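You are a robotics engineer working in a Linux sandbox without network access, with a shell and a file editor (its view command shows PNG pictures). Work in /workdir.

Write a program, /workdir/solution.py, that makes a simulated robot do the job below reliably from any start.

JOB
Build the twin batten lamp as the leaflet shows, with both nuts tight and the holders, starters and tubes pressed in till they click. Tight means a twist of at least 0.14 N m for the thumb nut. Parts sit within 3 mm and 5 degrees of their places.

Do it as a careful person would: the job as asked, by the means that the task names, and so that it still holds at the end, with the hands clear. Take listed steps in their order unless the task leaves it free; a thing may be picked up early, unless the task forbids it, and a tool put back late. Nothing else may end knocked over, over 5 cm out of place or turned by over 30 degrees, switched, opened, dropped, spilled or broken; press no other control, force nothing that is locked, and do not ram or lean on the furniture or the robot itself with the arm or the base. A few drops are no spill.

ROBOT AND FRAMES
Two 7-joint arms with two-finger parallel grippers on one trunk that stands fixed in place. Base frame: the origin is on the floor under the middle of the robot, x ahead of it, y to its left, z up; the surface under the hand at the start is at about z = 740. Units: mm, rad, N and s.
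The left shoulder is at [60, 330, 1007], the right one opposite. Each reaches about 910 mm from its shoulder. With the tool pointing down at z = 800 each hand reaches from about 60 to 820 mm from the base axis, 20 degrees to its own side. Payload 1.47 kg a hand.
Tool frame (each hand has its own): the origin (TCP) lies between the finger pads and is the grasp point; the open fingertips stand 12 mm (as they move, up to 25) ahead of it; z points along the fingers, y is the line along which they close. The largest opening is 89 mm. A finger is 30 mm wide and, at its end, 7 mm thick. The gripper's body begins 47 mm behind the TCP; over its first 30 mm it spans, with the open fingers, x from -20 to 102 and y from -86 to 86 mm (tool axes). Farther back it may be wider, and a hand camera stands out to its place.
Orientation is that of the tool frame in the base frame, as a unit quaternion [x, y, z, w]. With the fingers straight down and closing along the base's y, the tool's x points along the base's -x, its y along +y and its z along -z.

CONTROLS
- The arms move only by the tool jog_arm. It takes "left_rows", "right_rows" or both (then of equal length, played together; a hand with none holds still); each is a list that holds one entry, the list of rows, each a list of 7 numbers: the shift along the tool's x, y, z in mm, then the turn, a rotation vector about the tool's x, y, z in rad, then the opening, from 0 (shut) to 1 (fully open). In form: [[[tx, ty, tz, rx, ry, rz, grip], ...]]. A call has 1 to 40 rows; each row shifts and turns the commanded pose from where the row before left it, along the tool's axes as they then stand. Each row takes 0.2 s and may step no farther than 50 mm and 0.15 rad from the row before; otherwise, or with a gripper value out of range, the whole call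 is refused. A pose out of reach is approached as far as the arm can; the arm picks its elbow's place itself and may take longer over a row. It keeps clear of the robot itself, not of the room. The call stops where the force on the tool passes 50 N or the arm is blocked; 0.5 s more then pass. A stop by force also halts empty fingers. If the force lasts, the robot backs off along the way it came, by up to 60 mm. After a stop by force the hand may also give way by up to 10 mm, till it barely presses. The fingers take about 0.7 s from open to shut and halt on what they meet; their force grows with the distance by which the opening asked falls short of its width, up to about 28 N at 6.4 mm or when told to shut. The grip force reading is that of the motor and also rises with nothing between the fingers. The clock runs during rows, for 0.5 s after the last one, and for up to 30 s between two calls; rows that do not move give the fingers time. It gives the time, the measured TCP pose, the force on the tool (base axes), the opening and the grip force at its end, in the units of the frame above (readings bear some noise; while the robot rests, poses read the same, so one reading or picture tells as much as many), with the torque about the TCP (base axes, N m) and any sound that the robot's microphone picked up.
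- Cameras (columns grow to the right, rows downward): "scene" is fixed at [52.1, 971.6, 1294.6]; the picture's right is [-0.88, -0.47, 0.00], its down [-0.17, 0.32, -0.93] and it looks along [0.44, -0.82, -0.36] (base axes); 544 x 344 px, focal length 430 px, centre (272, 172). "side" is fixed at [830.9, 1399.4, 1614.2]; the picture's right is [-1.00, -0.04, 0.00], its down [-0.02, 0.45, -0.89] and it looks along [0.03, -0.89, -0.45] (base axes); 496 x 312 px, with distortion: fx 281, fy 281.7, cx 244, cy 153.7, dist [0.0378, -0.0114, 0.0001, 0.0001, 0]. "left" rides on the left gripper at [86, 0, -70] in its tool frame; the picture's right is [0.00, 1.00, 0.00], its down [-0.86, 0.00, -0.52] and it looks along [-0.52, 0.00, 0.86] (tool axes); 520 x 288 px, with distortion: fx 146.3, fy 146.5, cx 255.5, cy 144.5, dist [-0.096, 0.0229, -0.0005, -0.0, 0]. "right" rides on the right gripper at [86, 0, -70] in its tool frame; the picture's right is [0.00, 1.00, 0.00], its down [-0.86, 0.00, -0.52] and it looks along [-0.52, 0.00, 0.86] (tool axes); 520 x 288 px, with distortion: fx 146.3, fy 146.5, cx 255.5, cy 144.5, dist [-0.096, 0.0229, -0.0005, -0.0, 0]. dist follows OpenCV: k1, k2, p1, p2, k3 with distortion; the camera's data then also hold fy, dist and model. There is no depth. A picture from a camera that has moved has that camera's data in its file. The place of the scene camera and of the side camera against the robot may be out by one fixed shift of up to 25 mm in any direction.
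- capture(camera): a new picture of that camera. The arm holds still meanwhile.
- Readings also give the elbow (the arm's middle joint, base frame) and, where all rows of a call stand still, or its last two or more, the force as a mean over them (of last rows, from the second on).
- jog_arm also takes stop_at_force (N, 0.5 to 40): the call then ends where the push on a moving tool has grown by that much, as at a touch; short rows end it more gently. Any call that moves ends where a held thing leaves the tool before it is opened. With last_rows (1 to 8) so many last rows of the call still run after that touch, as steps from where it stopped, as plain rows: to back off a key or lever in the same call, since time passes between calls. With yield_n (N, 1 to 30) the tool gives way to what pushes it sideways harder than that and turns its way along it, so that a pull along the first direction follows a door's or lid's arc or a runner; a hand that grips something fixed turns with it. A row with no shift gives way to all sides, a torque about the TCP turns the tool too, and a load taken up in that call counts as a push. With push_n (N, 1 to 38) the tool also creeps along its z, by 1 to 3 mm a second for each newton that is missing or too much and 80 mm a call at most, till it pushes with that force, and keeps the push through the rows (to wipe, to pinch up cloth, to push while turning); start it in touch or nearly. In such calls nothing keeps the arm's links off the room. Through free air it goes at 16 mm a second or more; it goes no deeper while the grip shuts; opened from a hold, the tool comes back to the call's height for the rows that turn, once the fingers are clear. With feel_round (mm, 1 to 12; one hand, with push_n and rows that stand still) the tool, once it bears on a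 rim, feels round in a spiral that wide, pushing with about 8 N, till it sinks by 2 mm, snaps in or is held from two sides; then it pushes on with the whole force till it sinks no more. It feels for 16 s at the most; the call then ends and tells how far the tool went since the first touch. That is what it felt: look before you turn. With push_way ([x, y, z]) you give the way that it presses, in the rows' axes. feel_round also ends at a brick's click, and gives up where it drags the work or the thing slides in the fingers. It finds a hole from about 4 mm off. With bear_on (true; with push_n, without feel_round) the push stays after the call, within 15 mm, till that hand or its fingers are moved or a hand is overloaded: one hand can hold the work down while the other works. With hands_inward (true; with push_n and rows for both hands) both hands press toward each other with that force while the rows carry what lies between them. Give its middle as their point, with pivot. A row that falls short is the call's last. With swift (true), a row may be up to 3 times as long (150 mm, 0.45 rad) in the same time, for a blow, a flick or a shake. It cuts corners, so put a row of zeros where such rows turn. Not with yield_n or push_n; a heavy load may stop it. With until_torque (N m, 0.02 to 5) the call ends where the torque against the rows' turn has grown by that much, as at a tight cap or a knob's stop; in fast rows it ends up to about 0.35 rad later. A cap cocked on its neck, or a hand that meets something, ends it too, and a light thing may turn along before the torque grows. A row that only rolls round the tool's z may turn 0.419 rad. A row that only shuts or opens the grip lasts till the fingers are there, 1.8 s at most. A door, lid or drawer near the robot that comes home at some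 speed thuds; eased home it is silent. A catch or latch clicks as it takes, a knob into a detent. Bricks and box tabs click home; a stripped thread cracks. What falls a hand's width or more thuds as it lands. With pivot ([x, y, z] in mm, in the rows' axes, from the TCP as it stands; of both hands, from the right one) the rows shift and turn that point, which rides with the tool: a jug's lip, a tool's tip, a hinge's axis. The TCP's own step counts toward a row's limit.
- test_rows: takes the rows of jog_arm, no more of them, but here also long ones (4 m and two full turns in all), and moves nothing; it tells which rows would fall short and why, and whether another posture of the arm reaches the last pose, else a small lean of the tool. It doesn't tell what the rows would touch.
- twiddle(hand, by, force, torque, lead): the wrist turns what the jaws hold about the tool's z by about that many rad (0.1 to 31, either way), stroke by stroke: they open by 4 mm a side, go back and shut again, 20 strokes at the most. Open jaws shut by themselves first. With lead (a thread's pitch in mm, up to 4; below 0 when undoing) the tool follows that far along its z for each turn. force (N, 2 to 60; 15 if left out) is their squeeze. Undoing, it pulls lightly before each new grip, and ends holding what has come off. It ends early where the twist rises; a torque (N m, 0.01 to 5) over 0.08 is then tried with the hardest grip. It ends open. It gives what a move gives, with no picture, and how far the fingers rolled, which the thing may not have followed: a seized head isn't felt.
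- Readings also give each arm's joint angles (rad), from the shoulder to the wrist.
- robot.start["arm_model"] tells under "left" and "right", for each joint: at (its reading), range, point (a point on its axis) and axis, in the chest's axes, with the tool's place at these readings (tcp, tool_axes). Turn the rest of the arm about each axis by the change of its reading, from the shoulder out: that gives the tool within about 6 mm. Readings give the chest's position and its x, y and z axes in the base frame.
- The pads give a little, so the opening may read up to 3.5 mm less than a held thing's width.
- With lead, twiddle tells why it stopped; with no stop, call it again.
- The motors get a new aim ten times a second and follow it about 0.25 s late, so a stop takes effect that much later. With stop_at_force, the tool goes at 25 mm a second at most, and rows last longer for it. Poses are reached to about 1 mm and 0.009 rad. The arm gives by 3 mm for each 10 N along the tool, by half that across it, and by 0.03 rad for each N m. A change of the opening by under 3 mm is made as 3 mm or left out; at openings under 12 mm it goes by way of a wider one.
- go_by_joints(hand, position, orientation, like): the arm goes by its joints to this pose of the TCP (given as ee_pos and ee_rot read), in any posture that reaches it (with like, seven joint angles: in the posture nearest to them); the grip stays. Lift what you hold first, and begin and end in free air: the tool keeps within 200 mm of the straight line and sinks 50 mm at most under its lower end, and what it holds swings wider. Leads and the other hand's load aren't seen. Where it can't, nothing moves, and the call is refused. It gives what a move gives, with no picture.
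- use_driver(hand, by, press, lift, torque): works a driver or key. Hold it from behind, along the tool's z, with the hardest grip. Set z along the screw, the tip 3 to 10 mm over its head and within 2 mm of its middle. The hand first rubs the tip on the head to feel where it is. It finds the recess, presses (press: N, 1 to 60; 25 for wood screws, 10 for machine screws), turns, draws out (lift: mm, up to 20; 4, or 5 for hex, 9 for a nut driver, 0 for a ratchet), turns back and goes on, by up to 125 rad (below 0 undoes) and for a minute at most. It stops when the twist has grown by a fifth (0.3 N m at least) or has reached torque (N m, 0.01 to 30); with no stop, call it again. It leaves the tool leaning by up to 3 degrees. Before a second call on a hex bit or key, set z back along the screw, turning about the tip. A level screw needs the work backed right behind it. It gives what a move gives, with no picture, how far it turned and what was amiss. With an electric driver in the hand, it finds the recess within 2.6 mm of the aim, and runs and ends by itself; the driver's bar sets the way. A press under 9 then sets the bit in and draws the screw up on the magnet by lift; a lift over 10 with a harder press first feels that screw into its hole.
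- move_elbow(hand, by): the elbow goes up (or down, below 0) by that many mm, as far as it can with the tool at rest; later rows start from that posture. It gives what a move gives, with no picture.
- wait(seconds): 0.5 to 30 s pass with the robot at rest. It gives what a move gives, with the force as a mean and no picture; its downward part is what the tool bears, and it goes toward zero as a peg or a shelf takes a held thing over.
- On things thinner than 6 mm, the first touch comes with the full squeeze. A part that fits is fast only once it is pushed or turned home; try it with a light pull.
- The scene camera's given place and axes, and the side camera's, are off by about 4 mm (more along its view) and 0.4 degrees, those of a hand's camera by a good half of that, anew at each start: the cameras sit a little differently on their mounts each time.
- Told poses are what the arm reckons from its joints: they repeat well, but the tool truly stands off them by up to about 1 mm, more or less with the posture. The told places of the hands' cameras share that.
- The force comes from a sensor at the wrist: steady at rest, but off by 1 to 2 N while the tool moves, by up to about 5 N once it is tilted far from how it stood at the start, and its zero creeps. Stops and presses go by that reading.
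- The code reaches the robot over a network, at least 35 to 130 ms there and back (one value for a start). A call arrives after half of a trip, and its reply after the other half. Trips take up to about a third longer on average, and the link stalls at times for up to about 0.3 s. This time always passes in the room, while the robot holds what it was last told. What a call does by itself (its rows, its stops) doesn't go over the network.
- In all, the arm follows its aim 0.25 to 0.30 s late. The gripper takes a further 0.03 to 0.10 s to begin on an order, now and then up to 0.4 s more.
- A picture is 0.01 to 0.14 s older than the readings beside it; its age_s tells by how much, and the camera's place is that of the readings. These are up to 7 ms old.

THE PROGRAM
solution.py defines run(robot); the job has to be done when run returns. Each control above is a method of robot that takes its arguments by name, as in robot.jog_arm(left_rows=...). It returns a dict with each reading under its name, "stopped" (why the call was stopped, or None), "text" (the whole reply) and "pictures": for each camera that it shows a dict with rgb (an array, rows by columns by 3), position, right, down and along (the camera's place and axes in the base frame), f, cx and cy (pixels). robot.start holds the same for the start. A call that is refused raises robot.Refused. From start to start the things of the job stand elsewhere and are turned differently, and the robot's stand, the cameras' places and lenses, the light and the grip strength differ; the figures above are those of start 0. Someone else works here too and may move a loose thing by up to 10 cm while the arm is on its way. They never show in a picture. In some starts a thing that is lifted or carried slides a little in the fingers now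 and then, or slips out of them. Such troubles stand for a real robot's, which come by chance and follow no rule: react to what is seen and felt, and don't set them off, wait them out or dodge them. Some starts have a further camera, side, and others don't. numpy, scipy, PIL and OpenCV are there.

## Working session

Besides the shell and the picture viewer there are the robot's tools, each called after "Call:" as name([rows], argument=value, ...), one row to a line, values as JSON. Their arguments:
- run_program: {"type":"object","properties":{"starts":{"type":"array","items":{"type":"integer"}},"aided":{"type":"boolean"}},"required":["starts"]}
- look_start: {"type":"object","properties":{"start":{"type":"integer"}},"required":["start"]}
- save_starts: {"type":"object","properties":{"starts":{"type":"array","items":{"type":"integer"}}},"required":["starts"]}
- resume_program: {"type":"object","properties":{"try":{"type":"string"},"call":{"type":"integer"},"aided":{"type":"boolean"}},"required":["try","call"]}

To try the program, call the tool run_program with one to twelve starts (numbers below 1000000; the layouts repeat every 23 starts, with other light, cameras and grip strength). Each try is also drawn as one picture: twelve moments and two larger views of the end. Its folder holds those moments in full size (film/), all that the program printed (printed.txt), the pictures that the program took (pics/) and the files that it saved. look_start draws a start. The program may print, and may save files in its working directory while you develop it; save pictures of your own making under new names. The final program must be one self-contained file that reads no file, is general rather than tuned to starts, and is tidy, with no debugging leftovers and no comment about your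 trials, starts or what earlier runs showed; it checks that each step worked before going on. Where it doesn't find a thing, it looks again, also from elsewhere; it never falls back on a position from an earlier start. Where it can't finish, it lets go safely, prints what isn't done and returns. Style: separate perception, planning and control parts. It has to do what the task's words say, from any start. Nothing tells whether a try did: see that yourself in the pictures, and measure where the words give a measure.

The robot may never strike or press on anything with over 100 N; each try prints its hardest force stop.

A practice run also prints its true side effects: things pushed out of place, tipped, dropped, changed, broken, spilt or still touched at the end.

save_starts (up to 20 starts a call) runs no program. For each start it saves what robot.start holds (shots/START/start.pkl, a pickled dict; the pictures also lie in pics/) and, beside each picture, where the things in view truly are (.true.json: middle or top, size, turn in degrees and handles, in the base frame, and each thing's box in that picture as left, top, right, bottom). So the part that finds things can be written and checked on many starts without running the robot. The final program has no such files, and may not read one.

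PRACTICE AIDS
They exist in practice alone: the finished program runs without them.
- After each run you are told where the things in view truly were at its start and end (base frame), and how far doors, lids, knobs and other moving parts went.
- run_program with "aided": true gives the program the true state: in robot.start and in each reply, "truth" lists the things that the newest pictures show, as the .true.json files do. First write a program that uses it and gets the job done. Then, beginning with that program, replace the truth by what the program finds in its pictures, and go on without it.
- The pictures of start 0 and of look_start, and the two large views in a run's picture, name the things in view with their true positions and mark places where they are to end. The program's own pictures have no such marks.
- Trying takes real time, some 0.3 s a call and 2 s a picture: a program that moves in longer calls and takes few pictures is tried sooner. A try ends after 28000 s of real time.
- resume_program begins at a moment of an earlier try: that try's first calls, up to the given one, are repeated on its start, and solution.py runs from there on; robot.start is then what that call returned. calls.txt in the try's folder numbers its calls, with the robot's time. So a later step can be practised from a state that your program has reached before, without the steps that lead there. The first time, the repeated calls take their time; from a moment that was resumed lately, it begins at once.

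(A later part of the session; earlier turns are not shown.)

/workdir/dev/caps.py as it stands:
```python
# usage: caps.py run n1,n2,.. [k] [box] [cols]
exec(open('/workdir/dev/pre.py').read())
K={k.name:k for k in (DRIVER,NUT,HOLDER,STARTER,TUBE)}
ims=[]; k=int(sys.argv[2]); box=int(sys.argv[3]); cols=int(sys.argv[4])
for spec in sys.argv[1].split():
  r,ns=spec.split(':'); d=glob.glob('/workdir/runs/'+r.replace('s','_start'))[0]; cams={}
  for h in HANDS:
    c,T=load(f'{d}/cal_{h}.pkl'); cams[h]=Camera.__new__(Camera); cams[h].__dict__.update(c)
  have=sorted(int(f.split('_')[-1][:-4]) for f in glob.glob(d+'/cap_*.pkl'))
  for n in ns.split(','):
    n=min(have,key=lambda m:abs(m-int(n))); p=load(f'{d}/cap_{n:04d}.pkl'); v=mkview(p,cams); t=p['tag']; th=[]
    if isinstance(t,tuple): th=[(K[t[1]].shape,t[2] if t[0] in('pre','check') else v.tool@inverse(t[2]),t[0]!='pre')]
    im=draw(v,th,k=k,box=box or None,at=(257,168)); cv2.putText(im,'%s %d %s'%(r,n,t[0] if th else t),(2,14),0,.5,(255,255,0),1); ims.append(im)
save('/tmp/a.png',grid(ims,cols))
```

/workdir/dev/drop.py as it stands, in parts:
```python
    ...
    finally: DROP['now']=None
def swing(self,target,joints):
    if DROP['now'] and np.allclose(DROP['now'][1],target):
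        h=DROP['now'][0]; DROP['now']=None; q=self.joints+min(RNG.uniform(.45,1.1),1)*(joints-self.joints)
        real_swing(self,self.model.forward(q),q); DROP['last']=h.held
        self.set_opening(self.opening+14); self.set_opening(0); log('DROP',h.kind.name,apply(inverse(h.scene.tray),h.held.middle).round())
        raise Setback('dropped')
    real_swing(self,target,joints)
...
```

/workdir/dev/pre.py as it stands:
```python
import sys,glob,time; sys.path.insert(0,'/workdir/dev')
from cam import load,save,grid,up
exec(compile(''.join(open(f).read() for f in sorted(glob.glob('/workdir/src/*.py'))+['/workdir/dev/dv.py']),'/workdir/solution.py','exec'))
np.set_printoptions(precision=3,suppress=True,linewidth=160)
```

Call:
run_program(starts=[23,25,27,29,31,33,34,35,37,39,41,44], aided=true)

```text
start 23: the program ran to its end; ended at 147 s after 100 calls; force stops 0; side effects: none; picture: runs/018_start23/film.png
truly, at the start (base frame, mm): lamp driver middle [416.0, 386.0, 764.0], turned 149.0 degrees; thumb nut middle [584.0, 476.0, 764.0], turned 110.0 degrees; thumb nut middle [620.0, 369.0, 764.0], turned 58.0 degrees; tube holder middle [404.0, -128.0, 747.0], turned 40.0 degrees; tube holder middle [441.0, -359.0, 761.0], turned 124.0 degrees; tube holder middle [461.0, -311.0, 761.0], turned 52.0 degrees; tube holder middle [421.0, -169.0, 747.0], turned -89.0 degrees; starter middle [648.0, -281.0, 765.0], turned -117.0 degrees; starter middle [686.0, -190.0, 765.0], turned -141.0 degrees; light tube middle [668.0, 60.0, 770.0], turned -90.0 degrees; light tube middle [720.0, 60.0, 770.0], turned -90.0 degrees; batten tray middle [545.0, 60.0, 767.0], turned -90.0 degrees; batten kit board middle [600.0, 60.0, 755.0], turned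 -90.0 degrees
truly, at the end (base frame, mm): lamp driver middle [416.0, 387.0, 764.0], turned 149.0 degrees; thumb nut middle [584.0, 476.0, 764.0], turned 111.0 degrees; thumb nut middle [617.0, 371.0, 763.0], turned 123.0 degrees; tube holder middle [404.0, -128.0, 747.0], turned 40.0 degrees; tube holder middle [441.0, -359.0, 761.0], turned 124.0 degrees; tube holder middle [461.0, -311.0, 761.0], turned 52.0 degrees; tube holder middle [421.0, -169.0, 747.0], turned -89.0 degrees; starter middle [647.0, -282.0, 764.0], turned -124.0 degrees; starter middle [684.0, -191.0, 764.0], turned -137.0 degrees; light tube middle [668.0, 60.0, 770.0], turned -90.0 degrees; light tube middle [720.0, 60.0, 770.0], turned -90.0 degrees
Not done: 1 x lamp driver, 2 x thumb nut, 4 x tube holder, 2 x starter, 2 x light tube.
CRASH

start 25: the program ran to its end; ended at 1603 s after 845 calls; force stops 0; side effects: none; picture: runs/018_start25/film.png
truly, at the start (base frame, mm): lamp driver middle [520.0, 282.0, 764.0], turned -120.0 degrees; thumb nut middle [785.0, 230.0, 764.0], turned -17.0 degrees; thumb nut middle [762.0, 314.0, 764.0], turned 101.0 degrees; tube holder middle [604.0, -413.0, 761.0], turned -16.0 degrees; tube holder middle [527.0, -102.0, 757.0], turned 180.0 degrees; tube holder middle [651.0, -334.0, 761.0], turned 16.0 degrees; tube holder middle [540.0, -353.0, 761.0], turned -128.0 degrees; starter middle [746.0, -240.0, 765.0], turned 169.0 degrees; starter middle [692.0, -191.0, 765.0], turned -152.0 degrees; light tube middle [768.0, 10.0, 770.0], turned -90.0 degrees; light tube middle [820.0, 10.0, 770.0], turned -90.0 degrees; batten tray middle [645.0, 10.0, 767.0], turned -90.0 degrees; batten kit board middle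 [700.0, 10.0, 755.0], turned -90.0 degrees
truly, at the end (base frame, mm): lamp driver middle [645.0, 9.0, 781.0], turned 89.0 degrees; thumb nut middle [645.0, 64.0, 790.0], turned -14.0 degrees; thumb nut middle [645.0, -44.0, 790.0], turned -101.0 degrees; tube holder middle [598.0, -143.0, 783.0], turned -91.0 degrees; tube holder middle [599.0, 162.0, 783.0], turned 90.0 degrees; tube holder middle [691.0, -143.0, 783.0], turned -90.0 degrees; tube holder middle [691.0, 163.0, 783.0], turned -90.0 degrees; starter middle [645.0, -102.0, 781.0], turned -89.0 degrees; starter middle [632.0, 113.0, 778.0], turned -86.0 degrees; light tube middle [768.0, 10.0, 770.0], turned -90.0 degrees; light tube middle [820.0, 10.0, 770.0], turned -90.0 degrees
Setback: dropped.
Fitted: lamp driver.
Setback: dropped.
Fitted: thumb nut.
Setback: the thumb nut sits badly in the fingers.
Setback: the thumb nut sits badly in the fingers.
Fitted: thumb nut.
Fitted: tube holder.
Fitted: tube holder.
Fitted: tube holder.
Setback: dropped.
Fitted: tube holder.
Fitted: starter.
Setback: dropped.
Not done: 1 x starter, 2 x light tube.
CRASH

start 27: the program ran to its end; ended at 1694 s after 839 calls; force stops 0; side effects: none; picture: runs/018_start27/film.png
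truly, at the start (base frame, mm): lamp driver middle [449.0, 39.0, 759.0], turned -76.0 degrees; thumb nut middle [689.0, 266.0, 764.0], turned 80.0 degrees; thumb nut middle [663.0, 370.0, 764.0], turned 32.0 degrees; tube holder middle [459.0, -57.0, 747.0], turned -89.0 degrees; tube holder middle [519.0, -246.0, 761.0], turned 14.0 degrees; tube holder middle [452.0, -279.0, 747.0], turned 121.0 degrees; tube holder middle [456.0, -246.0, 747.0], turned 157.0 degrees; starter middle [609.0, -247.0, 765.0], turned 165.0 degrees; starter middle [717.0, -281.0, 765.0], turned 116.0 degrees; light tube middle [718.0, -40.0, 770.0], turned -90.0 degrees; light tube middle [770.0, -40.0, 770.0], turned -90.0 degrees; batten tray middle [595.0, -40.0, 767.0], turned -90.0 degrees; batten kit board middle [650.0, -40.0, 755.0], turned -90.0 degrees
truly, at the end (base frame, mm): lamp driver middle [596.0, -41.0, 781.0], turned 90.0 degrees; thumb nut middle [596.0, 14.0, 790.0], turned 100.0 degrees; thumb nut middle [596.0, -94.0, 790.0], turned -138.0 degrees; tube holder middle [550.0, 113.0, 783.0], turned 90.0 degrees; tube holder middle [550.0, -193.0, 783.0], turned -90.0 degrees; tube holder middle [642.0, -193.0, 783.0], turned -89.0 degrees; tube holder middle [642.0, 113.0, 782.0], turned 90.0 degrees; starter middle [596.0, -152.0, 781.0], turned -86.0 degrees; starter middle [596.0, 72.0, 781.0], turned -89.0 degrees; light tube middle [550.0, -40.0, 795.0], turned 90.0 degrees; light tube middle [642.0, -40.0, 795.0], turned -90.0 degrees
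Setback: dropped.
Fitted: lamp driver.
Fitted: thumb nut.
Fitted: thumb nut.
Fitted: tube holder.
Fitted: tube holder.
Setback: dropped.
Fitted: tube holder.
Fitted: tube holder.
Fitted: starter.
Setback: dropped.
Fitted: starter.
Fitted: light tube.
Fitted: light tube.
The lamp is built.

start 29: the program ran to its end; ended at 1672 s after 860 calls; force stops 1, the hardest at 50 N; side effects: none; picture: runs/018_start29/film.png
truly, at the start (base frame, mm): lamp driver middle [579.0, 493.0, 767.0], turned -177.0 degrees; thumb nut middle [747.0, 370.0, 763.0], turned 47.0 degrees; thumb nut middle [659.0, 381.0, 763.0], turned -177.0 degrees; tube holder middle [498.0, -327.0, 758.0], turned -90.0 degrees; tube holder middle [464.0, -241.0, 747.0], turned -43.0 degrees; tube holder middle [486.0, -106.0, 761.0], turned -173.0 degrees; tube holder middle [542.0, -346.0, 752.0], turned -95.0 degrees; starter middle [662.0, -165.0, 764.0], turned -155.0 degrees; starter middle [619.0, -240.0, 764.0], turned 36.0 degrees; light tube middle [718.0, 110.0, 770.0], turned -90.0 degrees; light tube middle [770.0, 110.0, 770.0], turned -90.0 degrees; batten tray middle [595.0, 110.0, 767.0], turned -90.0 degrees; batten kit board middle [650.0, 110.0, 755.0], turned -90.0 degrees
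truly, at the end (base frame, mm): lamp driver middle [596.0, 111.0, 781.0], turned -90.0 degrees; thumb nut middle [596.0, 56.0, 790.0], turned -76.0 degrees; thumb nut middle [596.0, 164.0, 790.0], turned 62.0 degrees; tube holder middle [642.0, 263.0, 782.0], turned 91.0 degrees; tube holder middle [642.0, -43.0, 782.0], turned -90.0 degrees; tube holder middle [550.0, 263.0, 783.0], turned 90.0 degrees; tube holder middle [550.0, -43.0, 782.0], turned -92.0 degrees; starter middle [596.0, -2.0, 781.0], turned 92.0 degrees; starter middle [596.0, 222.0, 781.0], turned -89.0 degrees; light tube middle [550.0, 110.0, 795.0], turned 90.0 degrees; light tube middle [642.0, 110.0, 795.0], turned -90.0 degrees
Setback: dropped.
Setback: no lamp driver is to be seen.
Fitted: lamp driver.
Fitted: thumb nut.
Setback: dropped.
Fitted: thumb nut.
Fitted: tube holder.
Fitted: tube holder.
Fitted: tube holder.
Fitted: tube holder.
Setback: dropped.
Fitted: starter.
Fitted: starter.
Fitted: light tube.
Fitted: light tube.
The lamp is built.

start 31: the program ran to its end; ended at 1205 s after 732 calls; force stops 0; side effects: none; picture: runs/018_start31/film.png
truly, at the start (base frame, mm): lamp driver middle [455.0, 441.0, 767.0], turned -114.0 degrees; thumb nut middle [634.0, 463.0, 763.0], turned 142.0 degrees; thumb nut middle [678.0, 372.0, 763.0], turned 135.0 degrees; tube holder middle [417.0, -39.0, 747.0], turned -67.0 degrees; tube holder middle [429.0, 90.0, 759.0], turned -180.0 degrees; tube holder middle [543.0, -101.0, 761.0], turned -152.0 degrees; tube holder middle [534.0, -310.0, 761.0], turned -62.0 degrees; starter middle [557.0, -240.0, 764.0], turned 27.0 degrees; starter middle [583.0, -316.0, 764.0], turned 38.0 degrees; light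 tube middle [668.0, 110.0, 770.0], turned -90.0 degrees; light tube middle [720.0, 110.0, 770.0], turned -90.0 degrees; batten tray middle [545.0, 110.0, 767.0], turned -90.0 degrees; batten kit board middle [600.0, 110.0, 755.0], turned -90.0 degrees
truly, at the end (base frame, mm): lamp driver middle [545.0, 111.0, 781.0], turned -90.0 degrees; thumb nut middle [545.0, 164.0, 790.0], turned 44.0 degrees; thumb nut middle [542.0, 55.0, 786.0], turned -32.0 degrees; tube holder middle [417.0, -39.0, 747.0], turned -67.0 degrees; tube holder middle [428.0, 90.0, 758.0], turned -180.0 degrees; tube holder middle [543.0, -101.0, 761.0], turned -151.0 degrees; tube holder middle [534.0, -310.0, 761.0], turned -62.0 degrees; starter middle [557.0, -240.0, 764.0], turned 27.0 degrees; starter middle [583.0, -316.0, 764.0], turned 38.0 degrees; light tube middle [668.0, 110.0, 770.0], turned -90.0 degrees; light tube middle [720.0, 110.0, 770.0], turned -90.0 degrees
Fitted: lamp driver.
Fitted: thumb nut.
Setback: dropped.
Setback: the thumb nut is not in its seat.
Setback: no thumb nut is to be seen.
Setback: no thumb nut is to be seen.
Setback: no thumb nut is to be seen.
Setback: no thumb nut is to be seen.
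Setback: no thumb nut is to be seen.
Setback: no thumb nut is to be seen.
Setback: no thumb nut is to be seen.
Setback: no thumb nut is to be seen.
Setback: no thumb nut is to be seen.
Setback: no thumb nut is to be seen.
Giving up: too many setbacks in a row.
Not done: 1 x thumb nut, 4 x tube holder, 2 x starter, 2 x light tube.

start 33: the program ran to its end; ended at 591 s after 309 calls; force stops 0; side effects: none; picture: runs/018_start33/film.png
truly, at the start (base frame, mm): lamp driver middle [502.0, 302.0, 767.0], turned -172.0 degrees; thumb nut middle [614.0, 352.0, 764.0], turned 21.0 degrees; thumb nut middle [698.0, 295.0, 764.0], turned 83.0 degrees; tube holder middle [489.0, 54.0, 761.0], turned -175.0 degrees; tube holder middle [489.0, -332.0, 761.0], turned 146.0 degrees; tube holder middle [519.0, -268.0, 761.0], turned 97.0 degrees; tube holder middle [463.0, -131.0, 752.0], turned -171.0 degrees; starter middle [736.0, -273.0, 765.0], turned 136.0 degrees; starter middle [705.0, -368.0, 765.0], turned 158.0 degrees; light tube middle [718.0, -40.0, 770.0], turned -90.0 degrees; light tube middle [770.0, -40.0, 770.0], turned -90.0 degrees; batten tray middle [595.0, -40.0, 767.0], turned -90.0 degrees; batten kit board middle [650.0, -40.0, 755.0], turned -90.0 degrees
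truly, at the end (base frame, mm): lamp driver middle [595.0, -40.0, 781.0], turned 90.0 degrees; thumb nut middle [679.0, 5.0, 763.0], turned 115.0 degrees; thumb nut middle [595.0, 14.0, 790.0], turned 99.0 degrees; tube holder middle [489.0, 54.0, 761.0], turned -175.0 degrees; tube holder middle [489.0, -332.0, 761.0], turned 142.0 degrees; tube holder middle [519.0, -268.0, 761.0], turned 97.0 degrees; tube holder middle [463.0, -131.0, 752.0], turned -171.0 degrees; starter middle [735.0, -271.0, 764.0], turned 113.0 degrees; light tube middle [718.0, -40.0, 770.0], turned -90.0 degrees; light tube middle [770.0, -40.0, 770.0], turned -90.0 degrees
Setback: dropped.
Fitted: lamp driver.
Fitted: thumb nut.
Setback: dropped.
Not done: 1 x thumb nut, 4 x tube holder, 2 x starter, 2 x light tube.
CRASH

start 34: the program ran to its end; ended at 1014 s after 493 calls; force stops 0; side effects: none; picture: runs/018_start34/film.png
truly, at the start (base frame, mm): lamp driver middle [461.0, 274.0, 767.0], turned 20.0 degrees; thumb nut middle [558.0, 171.0, 764.0], turned -20.0 degrees; thumb nut middle [598.0, 334.0, 764.0], turned -155.0 degrees; tube holder middle [467.0, -408.0, 761.0], turned 76.0 degrees; tube holder middle [445.0, -368.0, 761.0], turned 160.0 degrees; tube holder middle [445.0, -334.0, 761.0], turned -155.0 degrees; tube holder middle [539.0, -429.0, 761.0], turned -61.0 degrees; starter middle [630.0, -316.0, 765.0], turned 145.0 degrees; starter middle [648.0, -264.0, 765.0], turned 67.0 degrees; light tube middle [668.0, -40.0, 770.0], turned -90.0 degrees; light tube middle [720.0, -40.0, 770.0], turned -90.0 degrees; batten tray middle [545.0, -40.0, 767.0], turned -90.0 degrees; batten kit board middle [600.0, -40.0, 755.0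], turned -90.0 degrees
truly, at the end (base frame, mm): lamp driver middle [545.0, -39.0, 781.0], turned -90.0 degrees; thumb nut middle [545.0, 15.0, 790.0], turned 46.0 degrees; thumb nut middle [545.0, -93.0, 790.0], turned 97.0 degrees; tube holder middle [467.0, -408.0, 761.0], turned 75.0 degrees; tube holder middle [592.0, -192.0, 783.0], turned -90.0 degrees; tube holder middle [499.0, -192.0, 783.0], turned -90.0 degrees; tube holder middle [356.0, -40.0, 747.0], turned 180.0 degrees; starter middle [648.0, -262.0, 764.0], turned 91.0 degrees; light tube middle [668.0, -40.0, 770.0], turned -90.0 degrees; light tube middle [720.0, -40.0, 770.0], turned -90.0 degrees
Setback: dropped.
Fitted: lamp driver.
Setback: the left arm was stopped: stopped (left hand): the held thing left the tool; the commanded pose is now the measured one.
Setback: dropped.
Fitted: thumb nut.
Fitted: thumb nut.
Fitted: tube holder.
Fitted: tube holder.
Not done: 2 x tube holder, 2 x starter, 2 x light tube.
CRASH

start 35: the program ran to its end; ended at 619 s after 231 calls; force stops 0; side effects: none; picture: runs/018_start35/film.png
truly, at the start (base frame, mm): lamp driver middle [497.0, 354.0, 767.0], turned 140.0 degrees; thumb nut middle [688.0, 300.0, 763.0], turned 19.0 degrees; thumb nut middle [599.0, 229.0, 763.0], turned -178.0 degrees; tube holder middle [423.0, -83.0, 756.0], turned -180.0 degrees; tube holder middle [404.0, -252.0, 747.0], turned -74.0 degrees; tube holder middle [545.0, -468.0, 761.0], turned -62.0 degrees; tube holder middle [538.0, -336.0, 761.0], turned 70.0 degrees; starter middle [687.0, -276.0, 764.0], turned -156.0 degrees; starter middle [622.0, -287.0, 764.0], turned 107.0 degrees; light tube middle [668.0, -40.0, 770.0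], turned -90.0 degrees; light tube middle [720.0, -40.0, 770.0], turned -90.0 degrees; batten tray middle [545.0, -40.0, 767.0], turned -90.0 degrees; batten kit board middle [600.0, -40.0, 755.0], turned -90.0 degrees
truly, at the end (base frame, mm): lamp driver middle [545.0, -40.0, 781.0], turned 90.0 degrees; thumb nut middle [545.0, -94.0, 790.0], turned -169.0 degrees; thumb nut middle [545.0, 14.0, 790.0], turned 47.0 degrees; tube holder middle [422.0, -83.0, 756.0], turned -180.0 degrees; tube holder middle [404.0, -252.0, 747.0], turned -74.0 degrees; tube holder middle [545.0, -467.0, 761.0], turned -89.0 degrees; tube holder middle [538.0, -336.0, 761.0], turned 69.0 degrees; starter middle [687.0, -276.0, 764.0], turned -156.0 degrees; starter middle [622.0, -287.0, 764.0], turned 107.0 degrees; light tube middle [668.0, -40.0, 770.0], turned -90.0 degrees; light tube middle [720.0, -40.0, 770.0], turned -90.0 degrees
Fitted: lamp driver.
Fitted: thumb nut.
Fitted: thumb nut.
Not done: 4 x tube holder, 2 x starter, 2 x light tube.
CRASH

start 37: the program ran to its end; ended at 747 s after 335 calls; force stops 0; side effects: none; picture: runs/018_start37/film.png
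truly, at the start (base frame, mm): lamp driver middle [467.0, 301.0, 764.0], turned -31.0 degrees; thumb nut middle [603.0, 285.0, 763.0], turned 116.0 degrees; thumb nut middle [656.0, 403.0, 763.0], turned -173.0 degrees; tube holder middle [458.0, -7.0, 747.0], turned -38.0 degrees; tube holder middle [475.0, -250.0, 757.0], turned -180.0 degrees; tube holder middle [456.0, -62.0, 747.0], turned -170.0 degrees; tube holder middle [503.0, -325.0, 761.0], turned 80.0 degrees; starter middle [630.0, -191.0, 764.0], turned 165.0 degrees; starter middle [681.0, -244.0, 764.0], turned 109.0 degrees; light tube middle [718.0, 10.0, 770.0], turned -90.0 degrees; light tube middle [770.0, 10.0, 770.0], turned -90.0 degrees; batten tray middle [595.0, 10.0, 767.0], turned -90.0 degrees; batten kit board middle [650.0, 10.0, 755.0], turned -90.0 degrees
truly, at the end (base frame, mm): lamp driver middle [595.0, 9.0, 781.0], turned 90.0 degrees; thumb nut middle [594.0, 64.0, 790.0], turned 96.0 degrees; thumb nut middle [594.0, -44.0, 790.0], turned -171.0 degrees; tube holder middle [549.0, 163.0, 783.0], turned 90.0 degrees; tube holder middle [473.0, -250.0, 756.0], turned -180.0 degrees; tube holder middle [456.0, -62.0, 747.0], turned -170.0 degrees; tube holder middle [503.0, -325.0, 761.0], turned 152.0 degrees; starter middle [630.0, -191.0, 764.0], turned 165.0 degrees; starter middle [681.0, -244.0, 764.0], turned 109.0 degrees; light tube middle [718.0, 10.0, 770.0], turned -90.0 degrees; light tube middle [770.0, 10.0, 770.0], turned -90.0 degrees
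Setback: dropped.
Fitted: lamp driver.
Fitted: thumb nut.
Fitted: thumb nut.
Fitted: tube holder.
Not done: 3 x tube holder, 2 x starter, 2 x light tube.
CRASH

start 39: the program ran to its end; ended at 1339 s after 669 calls; force stops 0; side effects: none; picture: runs/018_start39/film.png
truly, at the start (base frame, mm): lamp driver middle [564.0, 406.0, 767.0], turned -176.0 degrees; thumb nut middle [647.0, 515.0, 763.0], turned -168.0 degrees; thumb nut middle [747.0, 495.0, 763.0], turned -116.0 degrees; tube holder middle [503.0, -86.0, 747.0], turned 157.0 degrees; tube holder middle [566.0, -168.0, 761.0], turned -96.0 degrees; tube holder middle [542.0, -26.0, 761.0], turned -113.0 degrees; tube holder middle [512.0, -216.0, 747.0], turned 36.0 degrees; starter middle [763.0, -180.0, 764.0], turned -128.0 degrees; starter middle [687.0, -236.0, 764.0], turned -2.0 degrees; light tube middle [768.0, 110.0, 770.0], turned -90.0 degrees; light tube middle [820.0, 110.0, 770.0], turned -90.0 degrees; batten tray middle [645.0, 110.0, 767.0], turned -90.0 degrees
truly, at the end (base frame, mm): lamp driver middle [646.0, 110.0, 781.0], turned -90.0 degrees; thumb nut middle [646.0, 56.0, 790.0], turned -163.0 degrees; thumb nut middle [646.0, 164.0, 790.0], turned 64.0 degrees; tube holder middle [692.0, 263.0, 783.0], turned 90.0 degrees; tube holder middle [692.0, -43.0, 782.0], turned -91.0 degrees; tube holder middle [600.0, 263.0, 782.0], turned 90.0 degrees; tube holder middle [600.0, -43.0, 783.0], turned -90.0 degrees; starter middle [646.0, 222.0, 781.0], turned -89.0 degrees; starter middle [646.0, -2.0, 781.0], turned -91.0 degrees; light tube middle [600.0, 110.0, 795.0], turned 90.0 degrees; light tube middle [692.0, 110.0, 795.0], turned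 -90.0 degrees
Setback: the lamp driver is not where it was.
Fitted: lamp driver.
Setback: dropped.
Fitted: thumb nut.
Fitted: thumb nut.
Fitted: tube holder.
Fitted: tube holder.
Fitted: tube holder.
Fitted: tube holder.
Fitted: starter.
Fitted: starter.
Setback: dropped.
Fitted: light tube.
Fitted: light tube.
The lamp is built.

start 41: the program ran to its end; ended at 1516 s after 674 calls; force stops 0; side effects: none; picture: runs/018_start41/film.png
truly, at the start (base frame, mm): lamp driver middle [544.0, 403.0, 767.0], turned 14.0 degrees; thumb nut middle [752.0, 306.0, 764.0], turned -174.0 degrees; thumb nut middle [687.0, 383.0, 764.0], turned -143.0 degrees; tube holder middle [496.0, -89.0, 761.0], turned -157.0 degrees; tube holder middle [464.0, -247.0, 753.0], turned -165.0 degrees; tube holder middle [457.0, -154.0, 747.0], turned -99.0 degrees; tube holder middle [491.0, -192.0, 761.0], turned -157.0 degrees; starter middle [668.0, -212.0, 765.0], turned 150.0 degrees; starter middle [664.0, -341.0, 765.0], turned -156.0 degrees; light tube middle [718.0, 10.0, 770.0], turned -90.0 degrees; light tube middle [770.0, 10.0, 770.0], turned -90.0 degrees; batten tray middle [595.0, 10.0, 767.0], turned -90.0 degrees
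truly, at the end (base frame, mm): lamp driver middle [596.0, 9.0, 781.0], turned -90.0 degrees; thumb nut middle [596.0, -45.0, 790.0], turned -145.0 degrees; thumb nut middle [596.0, 63.0, 790.0], turned 60.0 degrees; tube holder middle [550.0, 162.0, 783.0], turned 89.0 degrees; tube holder middle [642.0, 162.0, 783.0], turned 90.0 degrees; tube holder middle [642.0, -143.0, 783.0], turned -90.0 degrees; tube holder middle [550.0, -143.0, 783.0], turned -90.0 degrees; starter middle [695.0, 72.0, 764.0], turned 165.0 degrees; starter middle [596.0, 121.0, 781.0], turned -89.0 degrees; light tube middle [718.0, 10.0, 770.0], turned -90.0 degrees; light tube middle [770.0, 10.0, 770.0], turned -90.0 degrees
Fitted: lamp driver.
Fitted: thumb nut.
Fitted: thumb nut.
Fitted: tube holder.
Fitted: tube holder.
Fitted: tube holder.
Fitted: tube holder.
Setback: dropped.
Fitted: starter.
Setback: the fingers can get at no starter.
Setback: the fingers can get at no starter.
Setback: the fingers can get at no starter.
Setback: the fingers can get at no starter.
Setback: the fingers can get at no starter.
Setback: the fingers can get at no starter.
Setback: the fingers can get at no starter.
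Setback: the fingers can get at no starter.
Setback: the fingers can get at no starter.
Setback: the fingers can get at no starter.
Setback: the fingers can get at no starter.
Setback: the fingers can get at no starter.
Giving up: too many setbacks in a row.
Not done: 1 x starter, 2 x light tube.

start 44: the program ran to its end; ended at 1639 s after 1223 calls; force stops 0; side effects: none; picture: runs/018_start44/film.png
truly, at the start (base frame, mm): lamp driver middle [521.0, 327.0, 767.0], turned -101.0 degrees; thumb nut middle [614.0, 473.0, 764.0], turned -56.0 degrees; thumb nut middle [639.0, 390.0, 764.0], turned 25.0 degrees; tube holder middle [509.0, -313.0, 761.0], turned -128.0 degrees; tube holder middle [593.0, -338.0, 761.0], turned -52.0 degrees; tube holder middle [455.0, -45.0, 747.0], turned 166.0 degrees; tube holder middle [500.0, -271.0, 761.0], turned -152.0 degrees; starter middle [700.0, -188.0, 765.0], turned 99.0 degrees; starter middle [748.0, -234.0, 765.0], turned -106.0 degrees; light tube middle [718.0, 60.0, 770.0], turned -90.0 degrees; light tube middle [770.0, 60.0, 770.0], turned -90.0 degrees; batten tray middle [595.0, 60.0, 767.0], turned -90.0 degrees; batten kit board middle [650.0, 60.0, 755.0], turned -90.0 degrees
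truly, at the end (base frame, mm): lamp driver middle [612.0, 138.0, 787.0], turned -90.0 degrees; thumb nut middle [611.0, 471.0, 763.0], turned -120.0 degrees; thumb nut middle [637.0, 393.0, 763.0], turned 90.0 degrees; tube holder middle [509.0, -313.0, 761.0], turned -128.0 degrees; tube holder middle [593.0, -338.0, 761.0], turned -51.0 degrees; tube holder middle [455.0, -45.0, 747.0], turned 166.0 degrees; tube holder middle [500.0, -271.0, 761.0], turned -152.0 degrees; starter middle [699.0, -186.0, 764.0], turned 113.0 degrees; starter middle [747.0, -236.0, 764.0], turned -133.0 degrees; light tube middle [718.0, 60.0, 770.0], turned -90.0 degrees; light tube middle [770.0, 60.0, 770.0], turned -90.0 degrees
Setback: the lamp driver is not where it was.
Setback: dropped.
Setback: no lamp driver is to be seen.
Setback: no lamp driver is to be seen.
Setback: no lamp driver is to be seen.
Setback: no lamp driver is to be seen.
Setback: no lamp driver is to be seen.
Setback: no lamp driver is to be seen.
Setback: no lamp driver is to be seen.
Setback: no lamp driver is to be seen.
Setback: no lamp driver is to be seen.
Setback: no lamp driver is to be seen.
Giving up: too many setbacks in a row.
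Not done: 1 x lamp driver, 2 x thumb nut, 4 x tube holder, 2 x starter, 2 x light tube.
```

```bash
cd /workdir; for s in 23 25 33 34 35 37; do echo == $s; grep -A30 CRASH runs/018_start$s/log.txt | tail -12 | grep -v '^ *\^' | cut -c1-170; done
```

```text
== 23
  File "solution.py", line 1422, in travel
    self.swing(self.model.forward(via), via)
    ~~~~~~~~~~^^^^^^^^^^^^^^^^^^^^^^^^^^^^^^
  File "solution.py", line 2010, in swing
    real_swing(self,target,joints)
    ~~~~~~~~~~^^^^^^^^^^^^^^^^^^^^
  File "solution.py", line 1396, in swing
    self.swing(self.model.forward(half), half, halvings - 1)
    ~~~~~~~~~~^^^^^^^^^^^^^^^^^^^^^^^^^^^^^^^^^^^^^^^^^^^^^^
TypeError: swing() takes 3 positional arguments but 4 were given

100 t146 END real 259
== 25
  File "solution.py", line 1423, in travel
    self.swing(target, joints)
    ~~~~~~~~~~^^^^^^^^^^^^^^^^
  File "solution.py", line 2010, in swing
    real_swing(self,target,joints)
    ~~~~~~~~~~^^^^^^^^^^^^^^^^^^^^
  File "solution.py", line 1396, in swing
    self.swing(self.model.forward(half), half, halvings - 1)
    ~~~~~~~~~~^^^^^^^^^^^^^^^^^^^^^^^^^^^^^^^^^^^^^^^^^^^^^^
TypeError: swing() takes 3 positional arguments but 4 were given

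845 t1602 END real 2321
== 33
  File "solution.py", line 1422, in travel
    self.swing(self.model.forward(via), via)
    ~~~~~~~~~~^^^^^^^^^^^^^^^^^^^^^^^^^^^^^^
  File "solution.py", line 2010, in swing
    real_swing(self,target,joints)
    ~~~~~~~~~~^^^^^^^^^^^^^^^^^^^^
  File "solution.py", line 1396, in swing
    self.swing(self.model.forward(half), half, halvings - 1)
    ~~~~~~~~~~^^^^^^^^^^^^^^^^^^^^^^^^^^^^^^^^^^^^^^^^^^^^^^
TypeError: swing() takes 3 positional arguments but 4 were given

309 t590 END real 901
== 34
  File "solution.py", line 1423, in travel
    self.swing(target, joints)
    ~~~~~~~~~~^^^^^^^^^^^^^^^^
  File "solution.py", line 2010, in swing
    real_swing(self,target,joints)
    ~~~~~~~~~~^^^^^^^^^^^^^^^^^^^^
  File "solution.py", line 1396, in swing
    self.swing(self.model.forward(half), half, halvings - 1)
    ~~~~~~~~~~^^^^^^^^^^^^^^^^^^^^^^^^^^^^^^^^^^^^^^^^^^^^^^
TypeError: swing() takes 3 positional arguments but 4 were given

493 t1014 END real 1538
== 35
  File "solution.py", line 1423, in travel
    self.swing(target, joints)
    ~~~~~~~~~~^^^^^^^^^^^^^^^^
  File "solution.py", line 2010, in swing
    real_swing(self,target,joints)
    ~~~~~~~~~~^^^^^^^^^^^^^^^^^^^^
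  File "solution.py", line 1396, in swing
    self.swing(self.model.forward(half), half, halvings - 1)
    ~~~~~~~~~~^^^^^^^^^^^^^^^^^^^^^^^^^^^^^^^^^^^^^^^^^^^^^^
TypeError: swing() takes 3 positional arguments but 4 were given

231 t618 END real 1067
== 37
  File "solution.py", line 1423, in travel
    self.swing(target, joints)
    ~~~~~~~~~~^^^^^^^^^^^^^^^^
  File "solution.py", line 2010, in swing
    real_swing(self,target,joints)
    ~~~~~~~~~~^^^^^^^^^^^^^^^^^^^^
  File "solution.py", line 1396, in swing
    self.swing(self.model.forward(half), half, halvings - 1)
    ~~~~~~~~~~^^^^^^^^^^^^^^^^^^^^^^^^^^^^^^^^^^^^^^^^^^^^^^
TypeError: swing() takes 3 positional arguments but 4 were given

335 t747 END real 1204
```

```bash
cd /workdir; sed -i 's/^def swing(self,target,joints):/def swing(self,target,joints,*a):/; s/^    real_swing(self,target,joints)$/    real_swing(self,target,joints,*a)/' dev/drop.py; grep -n "DROP" runs/018_start31/log.txt; awk '/DROP/{f=1} f' runs/018_start31/log.txt | head -48 | cut -c1-170; echo; awk '/DROP/{f=1} f' runs/018_start44/log.txt | grep -v "holder\|starter\|light\|nut" | head -30 | cut -c1-150; grep -n "passed\|50 N" runs/018_start29/spy.txt | cut -c1-250 | head
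```

```text
41:168 t401 DROP thumb nut [ 55. -16.  60.]
168 t401 DROP thumb nut [ 55. -16.  60.]
170 t403 SETBACK dropped
187 t427 follow 0.71 [-0.41  0.32  0.59]
191 t433 light tube near [722. 108. 762.] seen with score 0.88 False
195 t439 thumb nut near [626. 102. 763.] seen with score 0.59 False
200 t448 starter near [ 557. -237.  765.] seen with score 0.66 False
204 t454 starter near [ 587. -324.  755.] seen with score 0.75 False
210 t466 thumb nut near [625. 102. 768.] seen with score 0.60 False
210 t466 == thumb nut left (0, -54.0, 3.0) 22 40 [625.43 102.53 768.06]
213 t473 pre 0.48 [ 1.15  0.27 -0.  ]
220 t482 gauge 0.46 [ -0.8   -7.95   1.36 -12.43   1.26   0.  ] ([570.0, -16.0, 846.0], -101.0, 26)
223 t486 tray 0.98 [ 0.19  0.77  0.4  -0.  ]
225 t493 touch [-12.5    0.04  -0.  ] [-12.63  -0.92  -2.79]
228 t499 touch [0. 0. 0.] [-1.25 -3.05 -0.34]
231 t505 touch [0.75 1.83 0.  ] [0.59 2.82 2.79]
231 t505 force [0.9  0.14 0.  ]
232 t506 pressed False [0.59 2.82 2.79]
239 t513 check 0.22 ([542.0, 55.0, 786.0], -32.0, 94)
246 t524 check 0.15 ([542.0, 55.0, 786.0], -32.0, 94)
246 t524 SETBACK the thumb nut is not in its seat
260 t542 follow 0.74 [ 0.1  -0.1   0.31]
264 t548 light tube near [668. 114. 762.] seen with score 0.85 False
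268 t553 thumb nut near [809. 555. 749.] seen with score 0.09 False
274 t563 starter near [ 563. -249.  765.] seen with score 0.67 False
279 t570 tube holder near [428.  90. 750.] seen with score 0.84 False
293 t591 thumb nut near [545.  57. 790.] seen with score 0.36 True
297 t595 thumb nut near [539.  54. 777.] seen with score 0.37 True
297 t595 SETBACK no thumb nut is to be seen
313 t615 follow 0.75 [0.04 0.3  0.34]
317 t621 light tube near [722. 105. 762.] seen with score 0.88 False
321 t624 light tube near [668. 105. 762.] seen with score 0.85 False
327 t635 starter near [ 560. -240.  765.] seen with score 0.66 False
331 t640 starter near [ 587. -324.  755.] seen with score 0.74 False
336 t649 tube holder near [428.  93. 750.] seen with score 0.88 False
349 t667 thumb nut near [545.  54. 777.] seen with score 0.37 True
349 t667 SETBACK no thumb nut is to be seen
365 t690 follow 0.71 [ 0.15 -0.22  0.07]
369 t694 light tube near [668. 108. 762.] seen with score 0.85 False
373 t697 light tube near [722. 108. 762.] seen with score 0.84 False
377 t701 thumb nut near [812. 540. 749.] seen with score 0.06 False
382 t709 starter near [ 557. -240.  765.] seen with score 0.65 False
394 t727 thumb nut near [539.  54. 777.] seen with score 0.37 True
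394 t727 SETBACK no thumb nut is to be seen
410 t750 follow 0.68 [0.01 0.43 0.46]
414 t756 light tube near [668. 114. 762.] seen with score 0.86 False
419 t765 starter near [ 560. -240.  765.] seen with score 0.69 False
423 t771 starter near [ 584. -315.  759.] seen with score 0.73 False
427 t777 tube holder near [ 557. -102.  778.] seen with score 0.00 False

160 t224 DROP lamp driver [ 8. 76. 55.]
162 t226 SETBACK dropped
178 t247 follow 0.48 [-0.66 -0.73  1.08]
192 t265 lamp driver near [ 489. -271.  762.] seen with score 0.00 False
196 t268 lamp driver near [ 504. -301.  767.] seen with score 0.15 False
200 t273 lamp driver near [717. -19. 767.] seen with score 0.00 False
204 t277 lamp driver near [ 558. -325.  767.] seen with score 0.00 False
210 t287 lamp driver near [771.  71. 767.] seen with score 0.00 False
216 t296 lamp driver near [ 597. -337.  767.] seen with score 0.00 False
222 t304 lamp driver near [768.  23. 767.] seen with score 0.00 False
263 t363 lamp driver near [573. 320. 767.] seen with score 0.00 False
267 t366 lamp driver near [606. 143. 781.] seen with score 0.42 True
271 t370 lamp driver near [609. 119. 781.] seen with score 0.32 True
271 t370 SETBACK no lamp driver is to be seen
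285 t389 follow 0.53 [-0.48 -0.79  0.57]
299 t408 lamp driver near [ 504. -301.  767.] seen with score 0.14 False
303 t411 lamp driver near [ 558. -322.  767.] seen with score 0.00 False
307 t414 lamp driver near [ 594. -337.  767.] seen with score 0.00 False
311 t419 lamp driver near [768. -19. 767.] seen with score 0.00 False
315 t424 lamp driver near [ 498. -268.  767.] seen with score 0.12 False
320 t431 lamp driver near [306. 545. 753.] seen with score 0.00 False
324 t433 lamp driver near [270. 557. 753.] seen with score 0.00 False
329 t439 lamp driver near [ 582. -103.  778.] seen with score 0.00 False
329 t439 lamp driver near [ 582. -103.  778.] seen with score 0.00 True
374 t502 lamp driver near [609. 146. 781.] seen with score 0.35 True
374 t502 SETBACK no lamp driver is to be seen
388 t523 follow 0.51 [-0.35 -1.    0.31]
402 t542 lamp driver near [ 555. -325.  767.] seen with score 0.00 False
406 t547 lamp driver near [ 504. -304.  767.] seen with score 0.00 False
410 t550 lamp driver near [ 492. -334.  764.] seen with score 0.15 False
852:852 jog_ l 1662.5 rt2531 [643.8, -0.3, 827.2] F [-1.8, 0.9, 2.6] w 0.0  ['heard: snap', 'stops so far: 1, the hardest at 50 N', 'stopped in row 3 (left hand): the force on the tool passed its limit at 50 N (the readings are from after the stop); 
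853:853 jog_ l 1663.3 rt2533 [644.2, -0.3, 827.4] F [-0.4, 0.0, 0.6] w 0.0  ['stops so far: 1, the hardest at 50 N']
854:854 jog_ l 1664.5 rt2535 [643.7, 0.1, 871.1] F [0.0, 0.6, -0.5] w 0.0  ['stops so far: 1, the hardest at 50 N']
855:855 go_b l 1666.6 rt2537 [549.7, 95.7, 899.2] F [0.0, 0.6, -0.4] w 0.0 {'dq': 0.03, 'q': [0.578, 0.213, -0.099, 2.032, -0.148, 0.747, 0.766]} ['stops so far: 1, the hardest at 50 N']
856:856 jog_ l 1668.1 rt2538 [550.0, 95.4, 899.4] F [-0.1, 0.6, -0.4] w 88.8  ['stops so far: 1, the hardest at 50 N']
858:858 jog_ l 1669.3 rt2539 [598.3, 104.6, 909.1] F [0.0, 0.5, -0.2] w 88.5  ['stops so far: 1, the hardest at 50 N']
860:860 go_b l 1672.0 rt2542 [300.5, 499.6, 979.5] F [0.1, 0.4, -0.3] w 88.8 {'dq': 0.01, 'q': [0.051, -0.96, -0.606, 2.67, -0.452, 1.173, -0.23]} ['stops so far: 1, the hardest at 50 N']
```

```bash
cd /workdir; OMP_NUM_THREADS=1 python3 dev/caps.py "018s31:208,213,220,223,291 018s44:265 018s41:660 018s25:836" 3 190 4; awk '$1>=815 && $1<=853' runs/018_start29/spy.txt | cut -c1-130 | grep -v capture; grep -c . runs/018_start41/log.txt; grep "starter near" runs/018_start41/log.txt | tail -3
```

```text
815 jog_ l 1612.2 rt2435 [646.2, 160.7, 825.1] F [-2.0, -0.1, 33.8] w 16.0  
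816 jog_ l 1614.0 rt2440 [646.1, 160.9, 825.1] F [-1.2, 0.1, 4.8] w 16.0  
817 jog_ l 1615.5 rt2443 [645.8, 161.0, 825.0] F [0.0, 0.5, -0.5] w 25.5  
818 jog_ l 1617.3 rt2444 [645.3, 161.6, 896.8] F [0.1, 0.3, -0.6] w 25.5  
819 go_b l 1620.0 rt2446 [550.5, 127.7, 899.3] F [-0.2, 0.6, -0.4] w 25.5 {'dq': 0.06, 'q': [0.564, 0.154, -0.164, 2.122, -0.031, 
820 jog_ l 1621.6 rt2447 [550.4, 127.8, 899.1] F [-0.1, 0.6, -0.4] w 88.8  
822 jog_ l 1622.8 rt2449 [598.6, 119.3, 908.4] F [-0.5, 0.1, -0.3] w 88.8  
824 jog_ l 1624.6 rt2450 [598.5, 119.6, 909.3] F [-0.2, 0.9, -0.6] w 0.0  
825 go_b l 1625.8 rt2452 [641.4, 219.9, 867.3] F [-0.6, 0.5, -0.7] w 0.0 {'dq': 0.03, 'q': [0.309, 0.508, -0.148, 1.651, 0.089, 0.
827 jog_ l 1627.8 rt2454 [641.6, 220.2, 841.0] F [-0.1, 0.4, -0.6] w 0.0 {'stop_at_force': 4.0} 
828 jog_ l 1629.3 rt2457 [642.3, 220.1, 840.9] F [-0.1, 0.5, 0.1] w 0.0 {'stop_at_force': 4.0} ["stopped in row 4 (left hand): the
829 jog_ l 1630.5 rt2460 [642.5, 220.1, 840.8] F [-0.9, 0.8, 4.0] w 0.0  
830 jog_ l 1631.8 rt2464 [642.9, 220.0, 840.6] F [-1.6, 1.2, 8.0] w 0.0  
831 jog_ l 1633.1 rt2467 [643.0, 219.9, 840.5] F [-2.7, 1.3, 11.9] w 0.0  
832 jog_ l 1634.3 rt2470 [643.1, 219.8, 840.4] F [-3.6, 0.9, 15.9] w 0.0  
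833 jog_ l 1635.6 rt2474 [643.7, 219.7, 840.3] F [-4.5, 1.2, 20.1] w 0.0  
834 jog_ l 1636.9 rt2477 [643.5, 219.8, 840.3] F [-5.0, 1.2, 24.0] w 0.0  
835 jog_ l 1638.1 rt2480 [643.4, 219.5, 840.1] F [-6.1, 0.5, 26.6] w 0.0  
836 jog_ l 1639.3 rt2483 [642.9, 219.2, 840.1] F [-5.2, 0.7, 30.2] w 0.0  
837 jog_ l 1640.7 rt2487 [643.1, 218.4, 839.9] F [-6.5, 0.8, 34.1] w 0.0  
838 jog_ l 1642.0 rt2491 [642.8, 218.2, 839.8] F [-5.6, 0.1, 37.6] w 0.0  
839 jog_ l 1643.1 rt2494 [642.8, 218.0, 839.7] F [-5.3, 0.5, 39.9] w 0.0  
840 jog_ l 1644.1 rt2497 [642.6, 217.7, 840.0] F [-4.2, 0.3, 40.5] w 0.0  
841 jog_ l 1645.0 rt2499 [642.5, 217.7, 839.9] F [-2.7, -0.3, 41.9] w 0.0  
842 jog_ l 1647.4 rt2505 [642.6, 218.3, 840.6] F [0.0, 1.0, 5.2] w 0.0  
843 jog_ l 1648.9 rt2507 [641.0, 218.1, 882.1] F [0.1, 0.2, -0.7] w 0.0  
844 jog_ l 1650.0 rt2508 [641.1, 217.9, 881.8] F [-0.1, 0.6, -0.4] w 0.0  
845 go_b l 1651.5 rt2510 [642.1, -0.8, 867.4] F [0.0, 0.2, -0.2] w 0.0 {'dq': 0.01, 'q': [0.527, 0.801, -0.017, 1.161, 0.017, 1.17
847 jog_ l 1653.5 rt2511 [642.1, -0.3, 840.7] F [-0.2, 0.5, -0.6] w 0.0 {'stop_at_force': 4.0} 
848 jog_ l 1657.0 rt2517 [643.0, -0.6, 829.9] F [-0.1, 0.4, 0.2] w 0.0 {'stop_at_force': 4.0} ["stopped in row 14 (left hand): the
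849 jog_ l 1658.2 rt2520 [643.5, -0.6, 829.8] F [0.0, 1.0, 3.6] w 0.0  
850 jog_ l 1659.5 rt2523 [643.6, -0.4, 829.8] F [0.2, 1.7, 6.8] w 0.0  
851 jog_ l 1660.7 rt2526 [644.1, -0.6, 829.7] F [-0.8, 0.9, 11.0] w 0.0  
852 jog_ l 1662.5 rt2531 [643.8, -0.3, 827.2] F [-1.8, 0.9, 2.6] w 0.0  ['heard: snap', 'stops so far: 1, the hardest at 50 N', 's
853 jog_ l 1663.3 rt2533 [644.2, -0.3, 827.4] F [-0.4, 0.0, 0.6] w 0.0  ['stops so far: 1, the hardest at 50 N']
153
547 t1269 starter near [694.  73. 764.] seen with score 0.59 False
596 t1363 starter near [697.  82. 764.] seen with score 0.60 False
615 t1398 starter near [694.  73. 764.] seen with score 0.56 False
```

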